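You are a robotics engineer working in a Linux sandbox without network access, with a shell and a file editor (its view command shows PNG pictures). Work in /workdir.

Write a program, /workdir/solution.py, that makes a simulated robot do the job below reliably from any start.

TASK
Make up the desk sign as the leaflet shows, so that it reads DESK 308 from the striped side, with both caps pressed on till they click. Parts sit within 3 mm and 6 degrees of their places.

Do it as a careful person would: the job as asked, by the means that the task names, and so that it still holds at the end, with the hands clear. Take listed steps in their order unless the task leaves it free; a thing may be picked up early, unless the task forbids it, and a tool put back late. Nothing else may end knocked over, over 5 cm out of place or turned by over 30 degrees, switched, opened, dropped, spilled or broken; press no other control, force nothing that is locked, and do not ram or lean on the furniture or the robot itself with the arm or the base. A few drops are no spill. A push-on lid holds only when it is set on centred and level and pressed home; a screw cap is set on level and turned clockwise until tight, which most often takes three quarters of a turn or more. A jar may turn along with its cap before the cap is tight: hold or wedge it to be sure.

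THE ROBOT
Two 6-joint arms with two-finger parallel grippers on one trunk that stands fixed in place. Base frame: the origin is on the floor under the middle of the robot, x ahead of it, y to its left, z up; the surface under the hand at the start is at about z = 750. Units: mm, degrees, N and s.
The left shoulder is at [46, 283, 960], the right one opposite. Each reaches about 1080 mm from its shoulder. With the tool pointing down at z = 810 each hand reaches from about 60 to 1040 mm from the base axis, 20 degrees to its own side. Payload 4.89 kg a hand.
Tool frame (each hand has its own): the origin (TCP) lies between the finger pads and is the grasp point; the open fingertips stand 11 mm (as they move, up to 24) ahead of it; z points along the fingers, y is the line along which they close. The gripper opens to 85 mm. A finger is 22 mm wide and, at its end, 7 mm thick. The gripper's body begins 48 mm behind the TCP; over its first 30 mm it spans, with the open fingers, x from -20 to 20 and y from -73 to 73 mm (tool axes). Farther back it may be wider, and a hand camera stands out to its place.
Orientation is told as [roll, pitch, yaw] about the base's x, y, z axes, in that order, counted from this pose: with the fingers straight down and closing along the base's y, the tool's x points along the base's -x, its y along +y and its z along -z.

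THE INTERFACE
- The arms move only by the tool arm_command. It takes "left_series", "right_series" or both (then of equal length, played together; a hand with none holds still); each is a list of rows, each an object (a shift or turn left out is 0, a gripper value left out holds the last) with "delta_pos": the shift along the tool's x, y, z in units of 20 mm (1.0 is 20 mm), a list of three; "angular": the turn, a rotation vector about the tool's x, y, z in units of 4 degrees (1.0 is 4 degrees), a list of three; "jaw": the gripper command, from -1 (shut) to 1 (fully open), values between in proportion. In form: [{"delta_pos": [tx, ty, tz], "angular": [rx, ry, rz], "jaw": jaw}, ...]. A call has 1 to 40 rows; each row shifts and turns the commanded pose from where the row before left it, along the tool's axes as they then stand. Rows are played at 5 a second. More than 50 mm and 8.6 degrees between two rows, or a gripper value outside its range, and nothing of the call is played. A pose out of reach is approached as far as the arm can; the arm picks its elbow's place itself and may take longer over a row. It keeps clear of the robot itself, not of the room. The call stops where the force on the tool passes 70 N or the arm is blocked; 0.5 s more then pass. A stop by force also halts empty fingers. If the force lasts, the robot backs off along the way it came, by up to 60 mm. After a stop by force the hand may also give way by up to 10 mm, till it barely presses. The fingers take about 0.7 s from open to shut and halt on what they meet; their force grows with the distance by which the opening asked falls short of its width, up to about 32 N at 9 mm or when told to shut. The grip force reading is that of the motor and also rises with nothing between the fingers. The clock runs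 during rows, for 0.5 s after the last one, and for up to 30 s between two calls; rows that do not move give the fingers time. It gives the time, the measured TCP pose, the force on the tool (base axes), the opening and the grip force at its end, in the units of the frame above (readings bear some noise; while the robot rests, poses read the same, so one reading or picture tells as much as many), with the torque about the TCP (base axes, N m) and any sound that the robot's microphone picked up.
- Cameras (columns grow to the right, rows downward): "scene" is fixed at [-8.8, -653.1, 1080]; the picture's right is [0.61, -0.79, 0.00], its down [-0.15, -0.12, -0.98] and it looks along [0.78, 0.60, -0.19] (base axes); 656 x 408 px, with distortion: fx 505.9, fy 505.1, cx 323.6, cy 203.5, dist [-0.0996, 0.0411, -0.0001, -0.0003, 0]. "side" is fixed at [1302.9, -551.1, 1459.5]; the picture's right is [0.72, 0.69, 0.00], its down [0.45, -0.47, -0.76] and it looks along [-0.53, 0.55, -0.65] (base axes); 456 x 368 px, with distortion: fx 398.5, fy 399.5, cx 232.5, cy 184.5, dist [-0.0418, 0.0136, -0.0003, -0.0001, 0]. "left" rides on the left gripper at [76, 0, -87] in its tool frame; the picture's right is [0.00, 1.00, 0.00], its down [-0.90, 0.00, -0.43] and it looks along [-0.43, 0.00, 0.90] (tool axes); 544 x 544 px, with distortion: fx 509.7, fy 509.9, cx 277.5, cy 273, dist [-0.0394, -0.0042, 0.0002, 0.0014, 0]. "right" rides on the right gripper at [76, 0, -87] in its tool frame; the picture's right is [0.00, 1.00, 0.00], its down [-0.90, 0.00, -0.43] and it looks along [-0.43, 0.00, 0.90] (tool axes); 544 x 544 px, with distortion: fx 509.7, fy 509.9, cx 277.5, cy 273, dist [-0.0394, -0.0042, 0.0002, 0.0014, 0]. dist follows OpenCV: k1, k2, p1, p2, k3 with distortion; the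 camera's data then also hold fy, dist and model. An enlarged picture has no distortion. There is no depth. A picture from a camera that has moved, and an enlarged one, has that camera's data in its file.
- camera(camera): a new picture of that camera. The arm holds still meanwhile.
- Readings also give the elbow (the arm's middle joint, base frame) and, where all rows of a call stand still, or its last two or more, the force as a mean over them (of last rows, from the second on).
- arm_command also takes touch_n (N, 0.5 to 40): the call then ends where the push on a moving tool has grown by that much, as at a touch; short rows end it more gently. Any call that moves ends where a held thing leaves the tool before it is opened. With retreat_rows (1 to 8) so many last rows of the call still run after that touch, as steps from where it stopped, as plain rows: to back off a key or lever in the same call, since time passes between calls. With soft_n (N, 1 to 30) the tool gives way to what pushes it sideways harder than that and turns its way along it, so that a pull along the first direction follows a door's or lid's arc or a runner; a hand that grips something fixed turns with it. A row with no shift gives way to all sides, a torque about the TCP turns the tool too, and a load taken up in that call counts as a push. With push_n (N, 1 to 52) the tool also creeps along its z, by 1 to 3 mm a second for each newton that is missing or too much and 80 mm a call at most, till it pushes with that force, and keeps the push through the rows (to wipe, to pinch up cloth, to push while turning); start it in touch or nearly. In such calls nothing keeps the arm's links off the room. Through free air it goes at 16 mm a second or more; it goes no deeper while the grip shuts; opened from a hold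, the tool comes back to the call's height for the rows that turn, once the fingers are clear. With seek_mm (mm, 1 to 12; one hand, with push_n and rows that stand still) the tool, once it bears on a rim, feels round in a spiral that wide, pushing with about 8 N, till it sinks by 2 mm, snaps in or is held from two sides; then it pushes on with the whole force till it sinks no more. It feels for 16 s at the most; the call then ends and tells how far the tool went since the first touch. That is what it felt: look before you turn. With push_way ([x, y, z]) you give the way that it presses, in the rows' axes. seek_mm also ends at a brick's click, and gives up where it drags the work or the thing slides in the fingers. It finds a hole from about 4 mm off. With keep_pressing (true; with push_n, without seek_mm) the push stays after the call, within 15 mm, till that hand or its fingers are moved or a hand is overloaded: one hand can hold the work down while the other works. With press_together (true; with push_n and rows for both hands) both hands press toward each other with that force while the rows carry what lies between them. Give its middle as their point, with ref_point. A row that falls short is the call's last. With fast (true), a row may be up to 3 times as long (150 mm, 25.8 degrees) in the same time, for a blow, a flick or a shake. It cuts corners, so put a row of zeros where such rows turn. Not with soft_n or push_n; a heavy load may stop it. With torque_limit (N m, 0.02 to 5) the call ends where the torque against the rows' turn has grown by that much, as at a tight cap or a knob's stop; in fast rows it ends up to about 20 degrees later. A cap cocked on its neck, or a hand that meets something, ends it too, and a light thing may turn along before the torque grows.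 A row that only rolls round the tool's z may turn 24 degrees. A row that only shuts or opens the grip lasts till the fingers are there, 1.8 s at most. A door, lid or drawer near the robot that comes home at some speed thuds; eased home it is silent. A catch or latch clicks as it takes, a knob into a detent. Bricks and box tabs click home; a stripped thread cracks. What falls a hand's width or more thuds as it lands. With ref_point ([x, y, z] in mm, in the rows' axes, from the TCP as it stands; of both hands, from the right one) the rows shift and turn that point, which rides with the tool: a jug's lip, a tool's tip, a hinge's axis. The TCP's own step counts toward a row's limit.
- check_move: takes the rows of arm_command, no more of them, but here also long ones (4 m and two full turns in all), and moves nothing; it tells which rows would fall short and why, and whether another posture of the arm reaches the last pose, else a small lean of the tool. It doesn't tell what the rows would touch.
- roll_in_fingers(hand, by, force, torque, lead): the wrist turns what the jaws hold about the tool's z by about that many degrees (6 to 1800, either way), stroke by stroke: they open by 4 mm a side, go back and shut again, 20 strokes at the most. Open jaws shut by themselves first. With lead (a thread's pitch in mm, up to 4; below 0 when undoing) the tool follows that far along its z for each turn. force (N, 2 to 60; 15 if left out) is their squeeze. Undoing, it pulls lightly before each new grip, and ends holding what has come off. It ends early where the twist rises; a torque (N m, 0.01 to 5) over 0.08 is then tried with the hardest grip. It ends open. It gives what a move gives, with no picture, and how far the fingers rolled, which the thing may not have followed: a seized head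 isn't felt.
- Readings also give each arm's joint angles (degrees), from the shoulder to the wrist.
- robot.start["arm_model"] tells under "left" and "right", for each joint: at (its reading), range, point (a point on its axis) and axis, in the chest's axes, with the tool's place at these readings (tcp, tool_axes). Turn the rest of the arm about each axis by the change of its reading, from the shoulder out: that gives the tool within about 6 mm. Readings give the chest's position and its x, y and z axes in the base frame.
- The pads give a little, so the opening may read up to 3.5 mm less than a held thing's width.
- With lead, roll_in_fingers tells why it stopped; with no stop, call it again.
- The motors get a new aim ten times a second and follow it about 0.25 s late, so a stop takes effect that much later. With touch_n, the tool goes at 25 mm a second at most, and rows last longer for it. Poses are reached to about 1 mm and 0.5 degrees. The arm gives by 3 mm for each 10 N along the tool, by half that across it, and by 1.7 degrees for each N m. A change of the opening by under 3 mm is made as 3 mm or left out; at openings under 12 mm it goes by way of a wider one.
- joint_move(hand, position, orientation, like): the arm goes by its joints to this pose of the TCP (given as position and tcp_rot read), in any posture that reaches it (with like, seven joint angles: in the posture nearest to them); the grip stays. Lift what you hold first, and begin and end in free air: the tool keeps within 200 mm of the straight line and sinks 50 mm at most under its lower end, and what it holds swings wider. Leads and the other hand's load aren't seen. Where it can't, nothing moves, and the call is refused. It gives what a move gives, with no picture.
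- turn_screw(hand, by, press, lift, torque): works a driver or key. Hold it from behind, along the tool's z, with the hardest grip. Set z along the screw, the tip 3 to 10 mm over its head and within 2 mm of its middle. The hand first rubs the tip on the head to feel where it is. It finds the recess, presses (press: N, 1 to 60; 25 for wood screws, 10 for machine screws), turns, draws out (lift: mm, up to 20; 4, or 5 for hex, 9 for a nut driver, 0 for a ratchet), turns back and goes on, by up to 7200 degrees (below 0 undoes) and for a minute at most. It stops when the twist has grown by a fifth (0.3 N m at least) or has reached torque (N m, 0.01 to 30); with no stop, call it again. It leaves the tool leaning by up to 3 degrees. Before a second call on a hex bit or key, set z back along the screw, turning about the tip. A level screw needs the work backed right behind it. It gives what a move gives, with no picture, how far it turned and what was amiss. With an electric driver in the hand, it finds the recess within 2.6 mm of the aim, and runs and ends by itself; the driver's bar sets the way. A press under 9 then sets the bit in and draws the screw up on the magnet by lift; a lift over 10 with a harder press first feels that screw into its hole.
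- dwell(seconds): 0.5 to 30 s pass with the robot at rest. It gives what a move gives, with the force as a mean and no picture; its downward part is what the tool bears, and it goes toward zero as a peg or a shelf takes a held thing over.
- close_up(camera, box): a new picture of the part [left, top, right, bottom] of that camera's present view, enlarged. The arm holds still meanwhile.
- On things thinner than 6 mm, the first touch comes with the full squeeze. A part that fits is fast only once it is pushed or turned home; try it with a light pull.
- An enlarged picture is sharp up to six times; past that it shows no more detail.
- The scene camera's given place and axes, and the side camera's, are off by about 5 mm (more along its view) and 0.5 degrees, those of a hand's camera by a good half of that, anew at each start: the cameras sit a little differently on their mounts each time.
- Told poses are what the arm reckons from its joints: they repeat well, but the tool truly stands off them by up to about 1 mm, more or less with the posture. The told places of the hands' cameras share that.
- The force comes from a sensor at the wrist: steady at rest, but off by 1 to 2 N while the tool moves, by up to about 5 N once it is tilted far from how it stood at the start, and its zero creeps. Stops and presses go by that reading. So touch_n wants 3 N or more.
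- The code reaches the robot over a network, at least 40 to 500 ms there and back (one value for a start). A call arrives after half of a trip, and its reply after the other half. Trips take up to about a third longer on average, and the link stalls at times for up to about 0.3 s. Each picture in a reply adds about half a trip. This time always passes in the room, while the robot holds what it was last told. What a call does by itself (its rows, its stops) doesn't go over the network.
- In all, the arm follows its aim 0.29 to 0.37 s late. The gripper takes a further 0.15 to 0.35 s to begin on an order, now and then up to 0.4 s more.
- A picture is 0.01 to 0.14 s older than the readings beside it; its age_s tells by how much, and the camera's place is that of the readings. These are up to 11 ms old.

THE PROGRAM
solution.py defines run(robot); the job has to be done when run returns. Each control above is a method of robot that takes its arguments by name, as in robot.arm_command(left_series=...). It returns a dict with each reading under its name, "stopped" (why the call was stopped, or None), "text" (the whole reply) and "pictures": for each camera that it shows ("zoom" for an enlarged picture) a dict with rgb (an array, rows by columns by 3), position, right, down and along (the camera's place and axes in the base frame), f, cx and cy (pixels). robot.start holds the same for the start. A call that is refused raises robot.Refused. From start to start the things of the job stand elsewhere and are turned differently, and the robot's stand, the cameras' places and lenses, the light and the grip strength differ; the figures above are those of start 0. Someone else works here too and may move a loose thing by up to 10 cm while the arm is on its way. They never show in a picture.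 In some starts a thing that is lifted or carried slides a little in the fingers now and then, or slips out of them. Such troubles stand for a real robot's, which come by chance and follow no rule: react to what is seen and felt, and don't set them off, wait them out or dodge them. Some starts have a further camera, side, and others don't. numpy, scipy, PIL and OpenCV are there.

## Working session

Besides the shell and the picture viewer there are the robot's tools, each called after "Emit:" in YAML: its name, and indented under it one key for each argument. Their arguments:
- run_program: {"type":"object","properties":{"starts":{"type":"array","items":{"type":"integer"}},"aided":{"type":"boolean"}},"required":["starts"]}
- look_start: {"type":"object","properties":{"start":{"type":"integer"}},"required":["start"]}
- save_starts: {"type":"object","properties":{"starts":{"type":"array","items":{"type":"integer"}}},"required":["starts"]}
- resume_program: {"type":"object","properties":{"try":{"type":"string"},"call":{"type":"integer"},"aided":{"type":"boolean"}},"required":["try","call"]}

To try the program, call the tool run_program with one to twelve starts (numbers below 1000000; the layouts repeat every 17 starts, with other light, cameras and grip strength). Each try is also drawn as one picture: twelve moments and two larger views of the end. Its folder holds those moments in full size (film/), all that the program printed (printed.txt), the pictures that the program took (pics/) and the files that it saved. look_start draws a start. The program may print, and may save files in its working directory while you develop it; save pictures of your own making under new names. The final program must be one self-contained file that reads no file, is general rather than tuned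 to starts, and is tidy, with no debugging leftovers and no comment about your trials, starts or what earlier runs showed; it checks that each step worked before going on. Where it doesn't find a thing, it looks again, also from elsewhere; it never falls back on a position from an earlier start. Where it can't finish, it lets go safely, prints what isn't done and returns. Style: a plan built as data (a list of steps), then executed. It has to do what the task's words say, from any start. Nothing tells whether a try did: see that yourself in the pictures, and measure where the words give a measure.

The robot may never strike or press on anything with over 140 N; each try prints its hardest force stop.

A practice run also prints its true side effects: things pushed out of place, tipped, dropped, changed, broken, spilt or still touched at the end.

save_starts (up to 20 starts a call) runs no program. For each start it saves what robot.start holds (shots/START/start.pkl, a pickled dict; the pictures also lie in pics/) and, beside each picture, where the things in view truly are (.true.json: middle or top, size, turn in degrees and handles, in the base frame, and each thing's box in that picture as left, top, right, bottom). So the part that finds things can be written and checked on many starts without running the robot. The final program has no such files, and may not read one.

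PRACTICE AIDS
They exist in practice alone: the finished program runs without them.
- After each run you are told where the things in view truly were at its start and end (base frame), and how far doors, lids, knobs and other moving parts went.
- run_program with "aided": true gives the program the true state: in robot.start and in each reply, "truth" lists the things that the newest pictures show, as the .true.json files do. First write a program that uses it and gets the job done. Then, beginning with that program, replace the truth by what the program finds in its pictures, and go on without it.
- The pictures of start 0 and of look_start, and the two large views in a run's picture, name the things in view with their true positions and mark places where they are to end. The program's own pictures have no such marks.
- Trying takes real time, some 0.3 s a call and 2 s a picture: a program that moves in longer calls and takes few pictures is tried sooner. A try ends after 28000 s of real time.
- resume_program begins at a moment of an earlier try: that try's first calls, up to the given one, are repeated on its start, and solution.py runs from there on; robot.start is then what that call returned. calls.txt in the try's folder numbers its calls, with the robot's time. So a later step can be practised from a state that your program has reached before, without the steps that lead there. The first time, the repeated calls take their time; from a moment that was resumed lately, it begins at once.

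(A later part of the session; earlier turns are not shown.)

```bash
cd /workdir && wc -l src/*.py && cat src/6_job.py
```

```text
  290 src/1_geometry.py
  252 src/2_vision.py
  347 src/3_finding.py
  291 src/4_motion.py
  212 src/5_planning.py
  525 src/6_job.py
 1917 total
# ---------------------------------------------------------------------------------------------------
# The job
# ---------------------------------------------------------------------------------------------------

# Where each hand looks the desk over from: x, y to its own side, height above the desk, pitch ahead.
LOOKOUTS = ((770, 130, 350, 0), (770, 410, 350, 0), (600, 410, 370, 30), (520, 410, 430, 0),
            (640, 210, 420, -25), (520, 130, 430, 0), (600, 130, 370, 30))

# Where a part does not go in: the radii with which it is rubbed on the rim, and the shifts along the stand to try.
# The rail tips in the fingers when it misses a pin, so it is put down and picked up anew instead.
RUBS = (1.3, 2.3)
PROBES = (0, 0, 2, -2)

TRIES = 15


class Job:
    """What is known of the desk, and the actions on it. One hand works while the other rests."""

    def __init__(self, robot):
        self.hands = [Hand(robot, 'left'), Hand(robot, 'right')]
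        self.stand = None
        self.things = []
        self.spots = []
        self.blanks = []
        self.seated = []
        self.clicked = []
        self.free = None
        self.surveys = 0
        self.stale = True
        self.busy = None
        self.baffled = None

    def seat(self, step):
        return self.stand.pose @ frame(step.seat)

    def parts(self, stand_pose):
        return [Thing(shape_of(step.part), stand_pose @ frame(step.seat)) for step in self.seated]

    def sign(self):
        return [self.stand] + self.parts(self.stand.pose) if self.stand else []

    def railed(self):
        return any(step.part == 'rail' for step in self.seated)

    def obstacles(self, *but):
        """Boxes round all that is in the way, but for some things or hands. A hand counts while it has a load."""
        loads = [hand.held() for hand in self.hands if hand.load and hand not in but]
        things = [thing for thing in self.sign() + self.things + loads if thing not in but]
        return ROOM + solids(things) + [solid for load in loads for solid in load.holder]

    def undone(self):
        return [step for step in PLAN if step not in (self.clicked if step.clicks else self.seated)]

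    def park(self, hands):
        for hand in hands:
            if norm(hand.pose[:3, 3] - hand.rest[:3, 3]) > 20:
                hand.travel(hand.rest, self.obstacles(hand))

    def go(self, hand, pose):
        self.park(other for other in self.hands if other is not hand and not other.load)
        hand.travel(pose, self.obstacles(hand))

    # ----- Looking -----

    def circle(self, hands, thing, sights):
        """Views of a thing at several (heading, tilt, distance), by the hand that gets there best."""
        middle, boxes = thing.corners.mean(axis=0), self.obstacles(*hands)
        tours = [(hand, [hand.viewpoint(middle, *sight, boxes) for sight in sights]) for hand in hands]
        hand, tour = min(tours, key=lambda each: sum(min(off, 150) for off, _ in each[1])
                         + 0.05 * norm(middle - each[0].arm.base))
        views = []
        for _, pose in tour:
            if pose is not None:
                self.go(hand, pose)
                if not hand.load:
                    hand.open(85)
                views.append(hand.look(thing.corners))
        return views

    def swerve(self):
        """The angle by which close looks are turned aside, so that they come from elsewhere after each survey."""
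        return 18 * np.sin(2.4 * (self.surveys - 1))

    def overview(self):
        """Views of the whole desk, from other places each time."""
        aside = 45 * min(self.surveys, 1) * frame(turn=137 * self.surveys * Z)[:3, 0]
        self.surveys += 1
        views = []
        for hand in self.hands:
            for x, y, height, pitch in LOOKOUTS:
                pose = frame(aside + (x, y * np.sign(hand.arm.base[1]), DESK), (180 - pitch) * Y)
                self.go(hand, hand.arm.raised(pose, DESK + height))
                hand.open(85)
                views.append(hand.look())
        return views

    def true_camera(self, hand):
        """Finds how a hand's camera sits on its mount, from views of the stand from all round."""
        ahead = bearing(self.stand.position - hand.arm.base)
        sights = ((-135, 28, 250), (-70, 52, 340), (-30, 26, 340), (30, 52, 250), (70, 26, 250), (135, 40, 340))
        views = self.circle([hand], self.stand, [(ahead + turn, tilt, distance) for turn, tilt, distance in sights])
        fits = [fit(STAND, self.stand.pose, [view], (14, 14, 12, 0, 0, 3), solids(self.things)) for view in views]
        fits = [each for each in fits if each.support > 0.55 and each.weakest > 0.45]
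        if len(fits) < 4:
            raise Trouble('the stand was not seen clearly')
        self.stand.pose = calibrate(fits, hand.mount)
        hand.calibrated = True

    def find_stand(self, views):
        """Finds the stand. Tiles may hide its stripe, so once it has any it is taken to face as it did."""
        guesses = likely_poses(STAND, views, solids(self.things))
        if self.seated:
            guesses = [guess @ frame(turn=180 * Z * (guess[:3, 0] @ self.stand.pose[:3, 0] < 0))
                       for guess in guesses + [self.stand.pose]]
        fits = [fit(STAND, guess, views, (4, 4, 0, 0, 0, 2), solids(self.things + self.parts(guess)))
                for guess in guesses]
        if not fits:
            raise Trouble('the stand was not found')
        rough = [hand for hand in self.hands if not hand.calibrated]
        found = fits[self.surveys // 3 % len(fits)] if rough else max(fits, key=quality)
        self.stand = Thing(STAND, found.pose)
        for hand in rough[::-1]:
            self.true_camera(hand)

    def survey(self):
        """Finds everything on the desk anew."""
        views = self.overview()
        before, self.things = self.things, find_leaflet(raised_print(views))
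        self.find_stand(views)
        self.things += find_blocks(views, self.sign() + self.things)
        if not self.railed():
            self.things += find_rail(views, self.sign() + self.things)
        self.things += find_strays(views, self.stand, self.sign() + self.things)
        missed = [thing for thing in before if thing.shape in (RAIL, CAP, *TILES)
                  and not near(solids(self.things), thing.position, 5)]
        self.spots = [thing for thing in self.things if thing.label == 'spot'] + missed
        self.things = [thing for thing in self.things if thing.label != 'spot']
        self.free = free_radius(views)

    def examine(self, thing):
        """Looks at a thing from several sides to learn what it is and just how it lies."""
        heading = bearing(thing.position)
        if thing.shape in TILES and abs(thing.pose[2, 1]) < 0.7:
            heading = bearing(thing.pose[:3, 1])
        plain = thing.label and not near(solids(self.sign()), thing.position, 50)
        turns = (-50, 0, 50) if plain else (-135, -45, 45, 135)
        views = self.circle(self.hands, thing, [(heading + self.swerve() + turn, 42, 280) for turn in turns])
        return bool(views) and identify(thing, views, self.obstacles(thing))

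    def blocks(self):
        return [thing for thing in self.things if thing.label == 'block']

    def strays(self):
        """The spots of the last overview, then those that closer looks round the stand and the blocks show."""
        while self.spots:
            yield self.spots.pop(0)
        for thing in [self.stand] + self.blocks():
            area = Thing(Shape([box((-170, -110, 0), (170, 110, 30))]), thing.pose)
            sights = [(40 * self.surveys + turn, 30, 340) for turn in range(0, 360, 60)]
            views = self.circle(self.hands, area, sights)
            if len(views) > 2:
                spots = find_strays(views, self.stand, self.sign() + self.things)
                yield from (spot for spot in spots if near(solids([area]), spot.position, 40))

    def candidates(self, step):
        """Things that may be a step's part, likeliest first. Spots are looked into only as they come up."""
        shape, seat = shape_of(step.part), self.seat(step)[:3, 3]
        kin = [thing for thing in self.things if thing.shape is shape]
        kin.sort(key=lambda thing: (not thing.label, norm(thing.position - seat)))
        others = [thing for thing in kin if thing.label not in (step.part, '')]
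        yield from (thing for thing in kin if thing not in others)
        if shape is CAP:
            self.spots.sort(key=lambda spot: abs(np.log(spot.shape.half[:2].max() / 11)))
        half = shape.half.max() * np.array([0.8, 0.8, 0.3]) + 15
        for spot in () if shape is RAIL else self.strays():
            thing = Thing(Shape([box(-half, half)]), frame(spot.position))
            tiles = solids(each for each in self.sign() + self.things if each.shape in TILES)
            if self.examine(thing) and self.examine(thing) and not near(tiles, thing.position, 3):
                self.things.append(thing)
                if thing.shape is shape:
                    yield thing
        yield from others

    def miss(self, thing):
        """A part is not at its place: it has been moved, unless that place has been mistaken for one before."""
        if not near(self.blanks, thing.position, 15):
            self.blanks += solids([thing])
            raise Trouble(f'the {thing.name} is not where it was')

    def find(self, step):
        """The part for a step, freshly examined. A tile that is out of its block may have its print hidden."""
        shape, blocks = shape_of(step.part), solids(self.blocks())
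        for thing in self.candidates(step):
            if not self.examine(thing):
                if thing.label == step.part:
                    self.miss(thing)
            elif thing.label == step.part:
                return thing
            elif thing.shape is shape and not thing.label and distances(thing.corners + 4 * Z, blocks).all():
                return thing
        raise Trouble(f'the {step.part} was not found')

    def track_stand(self, views, covers):
        """Trues the stand's pose. A single view tells little about how it is turned."""
        boxes = solids(self.sign()[1:] + self.things + covers)
        spread = (6, 6, 0, 0, 0, 2 if len(views) > 1 else 0.1)
        found = fit(RAILED_STAND if self.railed() else STAND, self.stand.pose, views, spread, boxes)
        if found.support < 0.42 or found.weakest < 0.32:
            raise Trouble('the stand is not where it was')
        self.stand.pose = found.pose

    def inspect(self, step, hands):
        """Looks for a step's part at its place; tells whether it is there. If it lies askew, it counts as loose."""
        shape, seat = shape_of(step.part), self.seat(step)
        across = self.swerve() + bearing(self.stand.pose[:3, 1] * (self.stand.pose[:3, 1] @ self.stand.position))
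        views = self.circle(hands, self.stand, ((across - 35, 55, 290), (across + 35, 30, 290)))
        self.track_stand(views, [Thing(shape, seat)])
        seat = self.seat(step)
        boxes = solids(self.sign() + [thing for thing in self.things if thing.label != step.part])
        tilt = min(15, np.degrees(step.depth / shape.half[0]))
        for lift, spread in ((0, (1.5, 1.5, 2, 1, 1, 0.5)), (step.depth / 2, (4, 3, step.depth, 4, tilt, 1))):
            found = fit(shape, shifted(seat, lift * Z), views, spread, boxes)
            if found.support > 0.55 and found.weakest > 0.35:
                self.things = [thing for thing in self.things if norm(thing.position - found.pose[:3, 3]) > 10]
                error = inverse(seat) @ found.pose
                if norm(error[:3, 3]) < 2.6 and norm(turn_of(error)[:2]) < 5:
                    self.seated.append(step)
                else:
                    self.things.append(Thing(shape, found.pose, step.part))
                return True
        return False

    # ----- Handling -----

    def grasp(self, move, thing, boxes):
        """Takes hold of a thing, looking before and after the approach. At a tile's edges it feels its way down."""
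        hand, shape = move.hand, thing.shape
        self.busy, thing.pose = hand, move.start
        ready = drawn_back(thing.pose @ move.grip @ frame(-STAND_OFF * Z), shape.half @ np.abs(move.grip[:3, 0]))
        self.go(hand, hand.lookout(ready, np.outer((40, -40, 0), ready[:3, 1]), thing.corners, boxes))
        hand.open(move.opening)
        spread = level_spread(thing.pose, 4, 0 if shape is CAP else 2)
        found = fit(shape, thing.pose, [hand.look(thing.corners)], spread, boxes)
        if found.support < 0.4:
            raise Trouble(f'the {thing.name} is not where it was')
        if found.weakest > 0.4:
            thing.pose = found.pose
        grasp = thing.pose @ move.grip
        touched = hand.feel(grasp @ frame(-STAND_OFF * Z), force=7, pace=10) or hand.feel(grasp, force=7)
        hand.follow([], settle=1)
        spread = np.r_[3 * np.abs(move.grip[:3, 1]).round(), 0, 0, 0]
        found = fit(shape, thing.pose, [hand.look(thing.corners)], spread, boxes)
        if touched or found.support < 0.35 or norm(found.pose[:3, 3] - thing.position) > 2:
            hand.move(hand.aim @ frame(-STAND_OFF * Z))
            raise Trouble(f'the {thing.name} did not come between the fingers')
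        width = grip_width(shape, move.grip)
        if shape in TILES and abs(move.grip[1, 1]) < 0.5:
            hand.open(width + 7)
            hand.feel(grasp @ frame(7 * Z), force=3, pace=1.5)
        held = inverse(hand.pose) @ thing.pose
        hand.shut()
        if not -3.5 < hand.opening - width < 2 or hand.opening < 2:
            hand.let_go(move.opening - hand.opening)
            raise Trouble(f'the fingers did not close on the {thing.name}')
        held = turned(held, np.degrees(np.cross((held @ move.grip)[:3, 1], Y)), held[:3, 3])
        hand.load = Thing(shape, shifted(held, -held[1, 3] * Y), thing.label)

    def swing(self, hand):
        """Swings a rail that binds on one pin about that pin, so that its higher end drops over the other."""
        rail = hand.held().pose
        pin = apply(rail, -np.sign(rail[2, 0]) * PIN * X)
        askew = (bearing(self.stand.pose[:3, 0]) - bearing(rail[:3, 0]) + 90) % 180 - 90
        angles = np.r_[np.linspace(0, askew, 8), askew + 0.8 * np.sin(np.linspace(0, 2 * np.pi, 16))]
        hand.push(4, [turned(frame(), angle * Z, pin) for angle in angles])

    def pick(self, move, thing):
        self.grasp(move, thing, self.obstacles(thing))
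        self.things.remove(thing)
        if not move.hand.lift():
            if thing.shape is RAIL and thing.position[2] > DESK + 70:
                self.swing(move.hand)
            move.hand.let_go()
            raise Trouble(f'the {thing.name} was stuck')

    def show(self, giver, taker):
        """Holds the load out for the other hand's camera, to read it and to learn just how it is held."""
        self.go(giver, offering(giver, taker))
        thing, facing = giver.held(), bearing(giver.arm.base - taker.arm.base)
        sights = [(facing + turn, tilt, 190 + thing.shape.half[0]) for turn, tilt in ((-45, 65), (0, 78), (45, 65))]
        views = self.circle([taker], thing, sights)
        found = fit(thing.shape, thing.pose, views, (4, 4, 4, 4, 2, 4), thing.holder)
        if found.support < 0.45 or found.weakest < 0.3:
            raise Trouble(f'the {thing.name} was not seen in the fingers')
        thing.pose = found.pose
        if not thing.label:
            read_tile(thing, views, [])
        giver.load = Thing(thing.shape, inverse(giver.pose) @ thing.pose, thing.label)

    def hand_over(self, giver, step):
        """Passes a part to the other hand; gives that hand's move."""
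        taker = next(hand for hand in self.hands if hand is not giver)
        self.show(giver, taker)
        if norm(turn_of(inverse(giver.pose) @ offering(giver, taker))) > 30:
            self.show(giver, taker)
        thing, boxes = giver.held(), self.obstacles(giver)
        move = (self.plan_seating([taker], thing, step, boxes)
                or plan_halt([taker], thing, self.seating(step), self.free, boxes))
        if not move:
            raise Trouble(f'the {thing.name} cannot be handed over')
        self.grasp(move, thing, boxes + thing.holder)
        giver.let_go()
        return move

    def set_down(self, hand, pose):
        """Stands the load on the desk, feeling for it."""
        load, goal = hand.load, pose @ inverse(hand.load.pose)
        self.go(hand, shifted(goal, 40 * Z))
        if not hand.feel(shifted(goal, 4 * Z), force=4):
            hand.feel(shifted(goal, -3 * Z), force=3, pace=1)
        thing = Thing(load.shape, frame(np.r_[hand.held().position[:2], pose[2, 3]], pose[:3, :3]), load.label)
        hand.let_go(RELEASE if hand.opening > 10 else 4)
        self.things.append(thing)

    def lower(self, hand, goal, entry):
        """Lowers the load from its entry's height till it bears, rubbing it about while it is short of its goal."""
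        half = hand.load.shape.half
        above = shifted(goal, (entry + 3) * Z)
        if not hand.feel(above):
            hand.align(above, apply(hand.load.pose, [(-half[0], 0, -half[2]), (half[0], 0, -half[2])]))
            hand.sink(goal[2, 3] - 3, force=4)
        for rub in RUBS:
            if hand.pose[2, 3] - goal[2, 3] > 2:
                hand.push(4, map(frame, [*ring(0, rub, 7 + round(2 * rub)), 0]))
                hand.sink(goal[2, 3] - 3, force=3)
        if hand.pose[2, 3] - goal[2, 3] < entry - 3.5:
            hand.sink(goal[2, 3] - 5, force=8)

    def insert(self, hand, step, end):
        """Puts the load into its place, after a last look at both of them from beside it."""
        within = inverse(self.stand.pose) @ end
        hover = (105 - step.seat[2] + hand.load.shape.half[2]) * Z
        for probe in PROBES[:1] if hand.load.shape is RAIL else PROBES:
            goal = self.stand.pose @ within @ inverse(hand.load.pose)
            ready = drawn_back(shifted(goal, hover), hand.load.shape.half @ np.abs(hand.load.pose[0, :3]))
            asides = np.outer((-55, 55, -80, 80), goal[:3, 1] * np.copysign(1, goal[:3, 1] @ self.stand.pose[:3, 1]))
            self.go(hand, hand.lookout(ready, asides, apply(self.stand.pose, STAND.edges[:, :3]), self.obstacles(hand)))
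            view = hand.look()
            slide = hand.gauge(view)
            self.track_stand([view], [Thing(hand.load.shape, shifted(hand.held().pose, -slide * Z))])
            goal = self.stand.pose @ frame(probe * X) @ within @ inverse(hand.load.pose)
            self.go(hand, hand.arm.raised(goal, goal[2, 3] + hover[2] + slide))
            self.lower(hand, goal, step.depth + slide)
            if hand.pose[2, 3] - goal[2, 3] < slide + min(step.depth - 3.5, 6.5) or not hand.lift():
                hand.let_go()
                return
        raise Trouble(f'the {step.part} does not go in')

    def poise(self, hand, pose):
        """Brings the shut fingertips over a pose and lowers them till they touch."""
        self.go(hand, hand.arm.raised(pose, DESK + 130))
        hand.shut()
        hand.move(shifted(pose, 10 * Z))
        hand.sounds = ''
        hand.feel(shifted(pose, -18 * Z), force=4, pace=2)

    def drag(self, thing, slide):
        """Slides a thing over the desk with the shut fingertips. Where it gets to is seen in the next survey."""
        hand = slide.hand
        self.poise(hand, slide.pose)
        if slide.on_top:
            hand.push(4, map(frame, np.linspace(0, slide.stroke, 12)))
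        else:
            hand.move(shifted(hand.aim, 2.5 * Z))
            hand.feel(shifted(hand.aim, slide.stroke), force=35, pace=3)
            hand.follow([shifted(hand.aim, -6 * unit(slide.stroke))], settle=1)
        hand.move(hand.arm.raised(hand.aim, hand.aim[2, 3] + 30))
        thing.pose = shifted(thing.pose, slide.stroke)
        self.stale = True

    def fetch_part(self, thing):
        """Brings a part that cannot be gripped where it lies nearer, or into the open."""
        boxes = self.obstacles(thing)
        long = thing.shape is RAIL and thing.position[2] < DESK + 12
        slide = long and plan_push(self.hands, thing, boxes) or plan_draw(self.hands, thing, boxes)
        if not slide:
            raise Trouble(f'the {thing.name} cannot be got at where it is')
        self.drag(thing, slide)

    def fetch_stand(self):
        """Pushes the stand nearer; tells whether there was a way to."""
        sign = Thing(Shape(STAND.boxes + solids(self.parts(frame()))), self.stand.pose)
        slide = plan_push(self.hands, sign, ROOM + solids(self.things))
        if slide:
            self.drag(self.stand, slide)
        return bool(slide)

    def press(self, step):
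        """Presses a cap with the shut fingertips, harder each time, till it clicks."""
        touch = plan_touch(self.hands, [apply(self.seat(step), (CAP.half[2] + 14) * Z)], self.obstacles())
        if not touch:
            raise Trouble('the cap is out of reach')
        hand, above = touch
        self.poise(hand, above)
        for force in (15, 30, 42, 52, 52):
            if not hand.clicked():
                hand.push(force, [frame()] * 8)
        hand.move(shifted(above, 15 * Z))
        if not hand.clicked():
            self.seated.remove(step)
            raise Trouble('the cap did not click')
        self.clicked.append(step)

    def plan_seating(self, hands, thing, step, boxes):
        return plan_move(hands, thing, alike(thing.shape, self.seat(step)), boxes) if thing.label == step.part else None

    def seating(self, step):
        """A grip by which some hand could seat a step's part when its turn comes; None if there is none."""
        steps = PLAN[:PLAN.index(step) + 1]
        *earlier, part = [Thing(shape_of(each.part), self.seat(each), each.part) for each in steps]
        fixtures = [thing for thing in self.things if thing.label in ('block', 'leaflet')]
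        return self.plan_seating(self.hands, part, step, ROOM + solids([self.stand] + earlier + fixtures))

    def choose(self, hands, thing, step):
        """The move that seats a thing, or else one that lifts it for the other hand or puts it down elsewhere."""
        boxes = self.obstacles(thing)
        hands = sorted(hands, key=lambda hand: -norm(hand.arm.base - self.seat(step)[:3, 3]))
        return (self.plan_seating(hands, thing, step, boxes) or plan_lift(hands, thing, boxes)
                or plan_halt(hands, thing, self.seating(step), self.free, boxes))

    def advance(self, step):
        """Brings a step's part to its seat, or else the part or the stand to a place where that is easier."""
        seatings = [self.seating(each) for each in PLAN[PLAN.index(step):]]
        if not all(seatings) and self.fetch_stand():
            return
        if not seatings[0]:
            raise Trouble('the stand is out of reach')
        thing = self.find(step)
        move = self.choose([hand for hand in self.hands if hand is not self.baffled], thing, step)
        if self.baffled and not move:
            move = self.choose([self.baffled], thing, step)
        if move:
            self.carry(move, thing, step)
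        else:
            self.fetch_part(thing)

    def carry(self, move, thing, step):
        """Makes a move with a step's part; if that ends at the seat, it checks that the part is there."""
        self.pick(move, thing)
        hand, _, end, _, _ = self.hand_over(move.hand, step) if move.end is None else move
        if norm(end[:3, 3] - self.seat(step)[:3, 3]) > 1:
            self.set_down(hand, end)
            return
        hand.sounds = ''
        self.insert(hand, step, end)
        if step.clicks and hand.clicked():
            self.seated.append(step)
            self.clicked.append(step)
        elif not self.inspect(step, [hand]):
            raise Trouble(f'the {step.part} is not in its place')

    def resting_place(self, hand):
        """A pose on a free place of the desk for a hand's load, upright if it can be; None if there is none."""
        shape, grip, boxes = hand.load.shape, inverse(hand.load.pose), self.obstacles(hand)
        ups = [Z] * int(grip[2, 2] < -0.45) + [upward(frame(turn=180 * X) @ hand.load.pose)]
        for gap, up, place in itertools.product((2, 10), ups, free_places(shape, self.free, boxes, hand.pose[:3, 3])):
            for pose in sorted(desk_poses(shape, up, place), key=lambda each: strain(hand, each @ grip)):
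                if workable(hand, shifted(pose @ grip, gap * Z), hand.opening, hand.opening + RELEASE, boxes):
                    return pose
        return None

    def unload(self):
        """Puts down whatever a hand still holds: on a free place, or else on what is right below it."""
        for hand in [hand for hand in self.hands if hand.load]:
            pose = self.resting_place(hand)
            if pose is None:
                hand.sink(DESK, force=4)
                hand.let_go()
            else:
                self.set_down(hand, pose)

    def attempt(self, step):
        """One try at a step; after any trouble the desk is looked over first."""
        if self.stale:
            self.unload()
            self.survey()
            if self.surveys > 1:
                self.inspect(step, self.hands)
            self.stale = False
        if step not in self.seated:
            self.advance(step)
        if step in self.seated and step in self.undone():
            self.press(step)

    def carry_out(self, step):
        """Tries a step till it is done. A hand that meets the same trouble twice running leaves it to the other."""
        last = None
        for _ in range(TRIES):
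            try:
                self.attempt(step)
                self.baffled = None
            except TROUBLES as trouble:
                print(f'{step.name}: {trouble}')
                self.baffled = self.busy if str(trouble) == last else None
                self.stale, last = True, str(trouble)
            if step not in self.undone():
                return True
        return False

    def work(self):
        for step in PLAN:
            if not self.carry_out(step) and not step.clicks:
                break
        for _ in range(3):
            try:
                self.unload()
                self.park(self.hands)
            except TROUBLES as trouble:
                print(f'clearing away: {trouble}')


def run(robot):
    job = Job(robot)
    job.work()
    print('Not done: ' + ', '.join(step.name for step in job.undone()) if job.undone() else 'The sign is made up.')
```

```bash
cd /workdir && for s in 130 131 132 135 136; do echo "== $s"; cat runs/037_start$s/notes.txt | cut -c1-200 | head -60; done; cat dev/harness.py
```

```text
== 130
339s heard thud
339s TROUBLE in insert the 8 tile slipped out of the fingers
504s TROUBLE in set_down the 8 tile slipped out of the fingers
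683s drag
852s TROUBLE in set_down the 8 tile slipped out of the fingers
996s heard thud
996s TROUBLE in show the 8 tile slipped out of the fingers
1198s hand_over
1311s TROUBLE in grasp the cap did not come between the fingers
END 1554.7s undone 0
== 131
357s heard thud
357s TROUBLE in insert the 8 tile slipped out of the fingers
540s heard thud
540s TROUBLE in set_down the tile slipped out of the fingers
716s TROUBLE in grasp the tile did not come between the fingers
893s TROUBLE in show the tile slipped out of the fingers
1110s hand_over
1119s TROUBLE in insert the 8 tile slipped out of the fingers
1338s hand_over
END 1641.3s undone 0
== 132
152s TROUBLE in insert the DESK tile slipped out of the fingers
445s TROUBLE in set_down the 8 tile slipped out of the fingers
589s TROUBLE in set_down the 8 tile slipped out of the fingers
750s set_down
841s TROUBLE in insert the rail slipped out of the fingers
END 1119.8s undone 0
== 135
198s heard thud
198s TROUBLE in insert the 3 tile slipped out of the fingers
375s heard thud
375s TROUBLE in insert the 0 tile slipped out of the fingers
576s TROUBLE in insert the 0 tile slipped out of the fingers
747s set_down
828s hand_over
END 1137.9s undone 0
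== 136
147s heard thud
147s TROUBLE in insert the DESK tile slipped out of the fingers
308s TROUBLE in grasp the DESK tile did not come between the fingers
473s TROUBLE in grasp the DESK tile did not come between the fingers
628s TROUBLE in grasp the DESK tile did not come between the fingers
786s TROUBLE in grasp the DESK tile did not come between the fingers
943s TROUBLE in grasp the DESK tile did not come between the fingers
1126s TROUBLE in grasp the DESK tile did not come between the fingers
1304s TROUBLE in grasp the DESK tile did not come between the fingers
1460s TROUBLE in grasp the DESK tile did not come between the fingers
1615s TROUBLE in grasp the DESK tile did not come between the fingers
1777s TROUBLE in grasp the DESK tile did not come between the fingers
1965s TROUBLE in grasp the DESK tile did not come between the fingers
2260s TROUBLE in grasp the DESK tile did not come between the fingers
2556s heard thud
2556s TROUBLE in insert the 0 tile slipped out of the fingers
2720s TROUBLE in grasp the 0 tile did not come between the fingers
2887s hand_over
2956s heard thud
2956s TROUBLE in insert the 8 tile slipped out of the fingers
3121s heard thud
3121s TROUBLE in show the tile slipped out of the fingers
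3125s heard thud
3590s TROUBLE in advance the 8 was not found
4110s TROUBLE in advance the 8 was not found
4616s TROUBLE in advance the 8 was not found
5031s TROUBLE in advance the 8 was not found
5513s TROUBLE in advance the 8 was not found
5982s TROUBLE in advance the 8 was not found
6439s TROUBLE in advance the 8 was not found
6876s TROUBLE in advance the 8 was not found
7380s TROUBLE in advance the 8 was not found
7906s TROUBLE in advance the 8 was not found
8340s TROUBLE in advance the 8 was not found
8820s TROUBLE in advance the 8 was not found
9389s TROUBLE in advance the 8 was not found
END 9393.8s undone 4
# ---- dev harness (not part of the final program) ----
import warnings; warnings.filterwarnings('ignore',message='Gimbal')
import sys, time, pickle, traceback, os
np.set_printoptions(suppress=True, precision=1, linewidth=200)
_LOG=open('log.txt','w',buffering=1)
def log(*a): _LOG.write(' '.join(map(str,a))+'\n')
def print(*a): log('PRINT',*a)
def ps(p): return f"{p[:3,3].round(1)}{Rotation.from_matrix(p[:3,:3]).as_euler('ZYX',degrees=True).round(1)}"
_S=dict(n=0,truth={},job=None,views=[],clock=0,notes=[])
def note(*a):
    log('NOTE',*a); _S['notes'].append(f"{_S['clock']:.0f}s "+' '.join(map(str,a)))
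class Proxy:
    def __init__(s,r): s.r=r; s.start=r.start; s.Refused=r.Refused
    def tr(s,r):
        T=r.get('truth') or []
        for t in T:
            k=(tuple(t['centre']),t.get('yaw'),t.get('tilt'))
            old=_S['truth'].setdefault(t['name'],[])
            if k not in old[-2:]:
                old.append(k); log('      TRUE',t['name'],*k)
    def arm_command(s,**k):
        _S['n']+=1
        r=s.r.arm_command(**k); side='left' if 'left_series' in k else 'right'; rows=k[side+'_series']; _S['clock']=r['clock']; _S['text']=r['text']
        o={a:b for a,b in k.items() if 'series' not in a and a!='push_way'}
        log(f"    #{_S['n']} t{r['clock']} {side[0]} n{len(rows)}",o or '',rows[0].get('jaw',''),r[side+'_position'],r[side+'_tcp_rot'],'F',r[side+'_wrist_force'],'w',r[side+'_gripper_width'],r[side+'_grip_force'],(r['stopped'] or '')[:70],r.get('heard') or '')
        if r.get('heard') and r['heard']!='snap': note('heard',r['heard'])
        s.tr(r); return r
    def close_up(s,**k):
        _S['n']+=1
        r=s.r.close_up(**k); _S['pic']=r['pictures']['zoom']; s.tr(r); return r
    def __getattr__(s,n): return getattr(s.r,n)
_look=Hand.look
def look(self,*a,**k):
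    v=_look(self,*a,**k); v.n=_S['n']; log(f"    #{v.n} PIC {self.side} f{v.focal:.0f}")
    _S['views'].append(dict(n=v.n,side=self.side,pic={a:b for a,b in _S['pic'].items() if a!='rgb'},pose=self.pose,opening=self.opening,load=None if not self.load else (self.load.label,self.load.pose)))
    return v
Hand.look=look
_names={STAND:'STAND',RAIL:'RAIL',CAP:'CAP',WORD_TILE:'WORD',DIGIT_TILE:'DIGIT'}
_fit=fit; _S['fits']=[]
def fit(shape,pose,views,spread,boxes=()):
    f=_fit(shape,pose,views,spread,boxes); d=inverse(pose)@f.pose
    log(f"   fit{len(_S['fits'])}",_names.get(shape,'BLOCK'),[v.n for v in views][:4],ps(f.pose),'d',d[:3,3],turn_of(d),f'sup {f.support:.2f} {f.weakest:.2f} n',sum(len(t.points) for t in f.traces))
    _S['fits'].append((_names.get(shape,'BLOCK'),pose,[v.n for v in views],spread,[tuple(b) for b in boxes]))
    return f
def _show(a):
    if isinstance(a,Thing): return f'<{_names.get(a.shape,"")} {a.label} {ps(a.pose)}>'
    if isinstance(a,Step): return a.name
    if isinstance(a,Hand): return a.side
    if isinstance(a,Move): return f'move({a.hand.side} grip {ps(a.grip)} to {a.end is not None and ps(a.end)})'
    if isinstance(a,np.ndarray) and a.shape==(4,4): return ps(a)
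    if isinstance(a,(bool,np.bool_,float,int)): return str(a)
    return ''
def _wrap(name):
    f=getattr(Job,name)
    def g(self,*a,**k):
        _S['job']=self; log('>>',name,*map(_show,a)); t=time.process_time()
        try: r=f(self,*a,**k)
        except TROUBLES as e:
            if not hasattr(e,'seen'): e.seen=1; note('TROUBLE in',name,e if isinstance(e,Trouble) else 'NUMERIC '+traceback.format_exc())
            raise
        log('<<',name,_show(r),*(map(_show,a) if name=='examine' else ()),f'cpu {time.process_time()-t:.1f}')
        if name=='survey':
            for t in self.things: log('   thing',_show(t),t.shape.half)
            for h in self.hands: log('   mount',h.mount[:3,3],turn_of(h.mount))
        if name in ('set_down','hand_over','drag'): note(name)
        return r
    setattr(Job,name,g)
for _n in ('survey','examine','pick','insert','sits','press','set_down','advance','unload','regauge','inspect','lower','show','hand_over','drag','grasp'):
    if hasattr(Job,_n): _wrap(_n)
_run=run
def run(robot):
    try: _run(Proxy(robot))
    except Exception: note('CRASH',traceback.format_exc())
    j=_S['job']
    pickle.dump(dict(views=_S['views'],fits=_S['fits'],mounts={h.side:h.mount for h in j.hands}),open('dump.pkl','wb'))
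    open('notes.txt','w').write('\n'.join(_S['notes']+[f"END {_S['clock']}s undone {len(j.undone())}"])+'\n')
```

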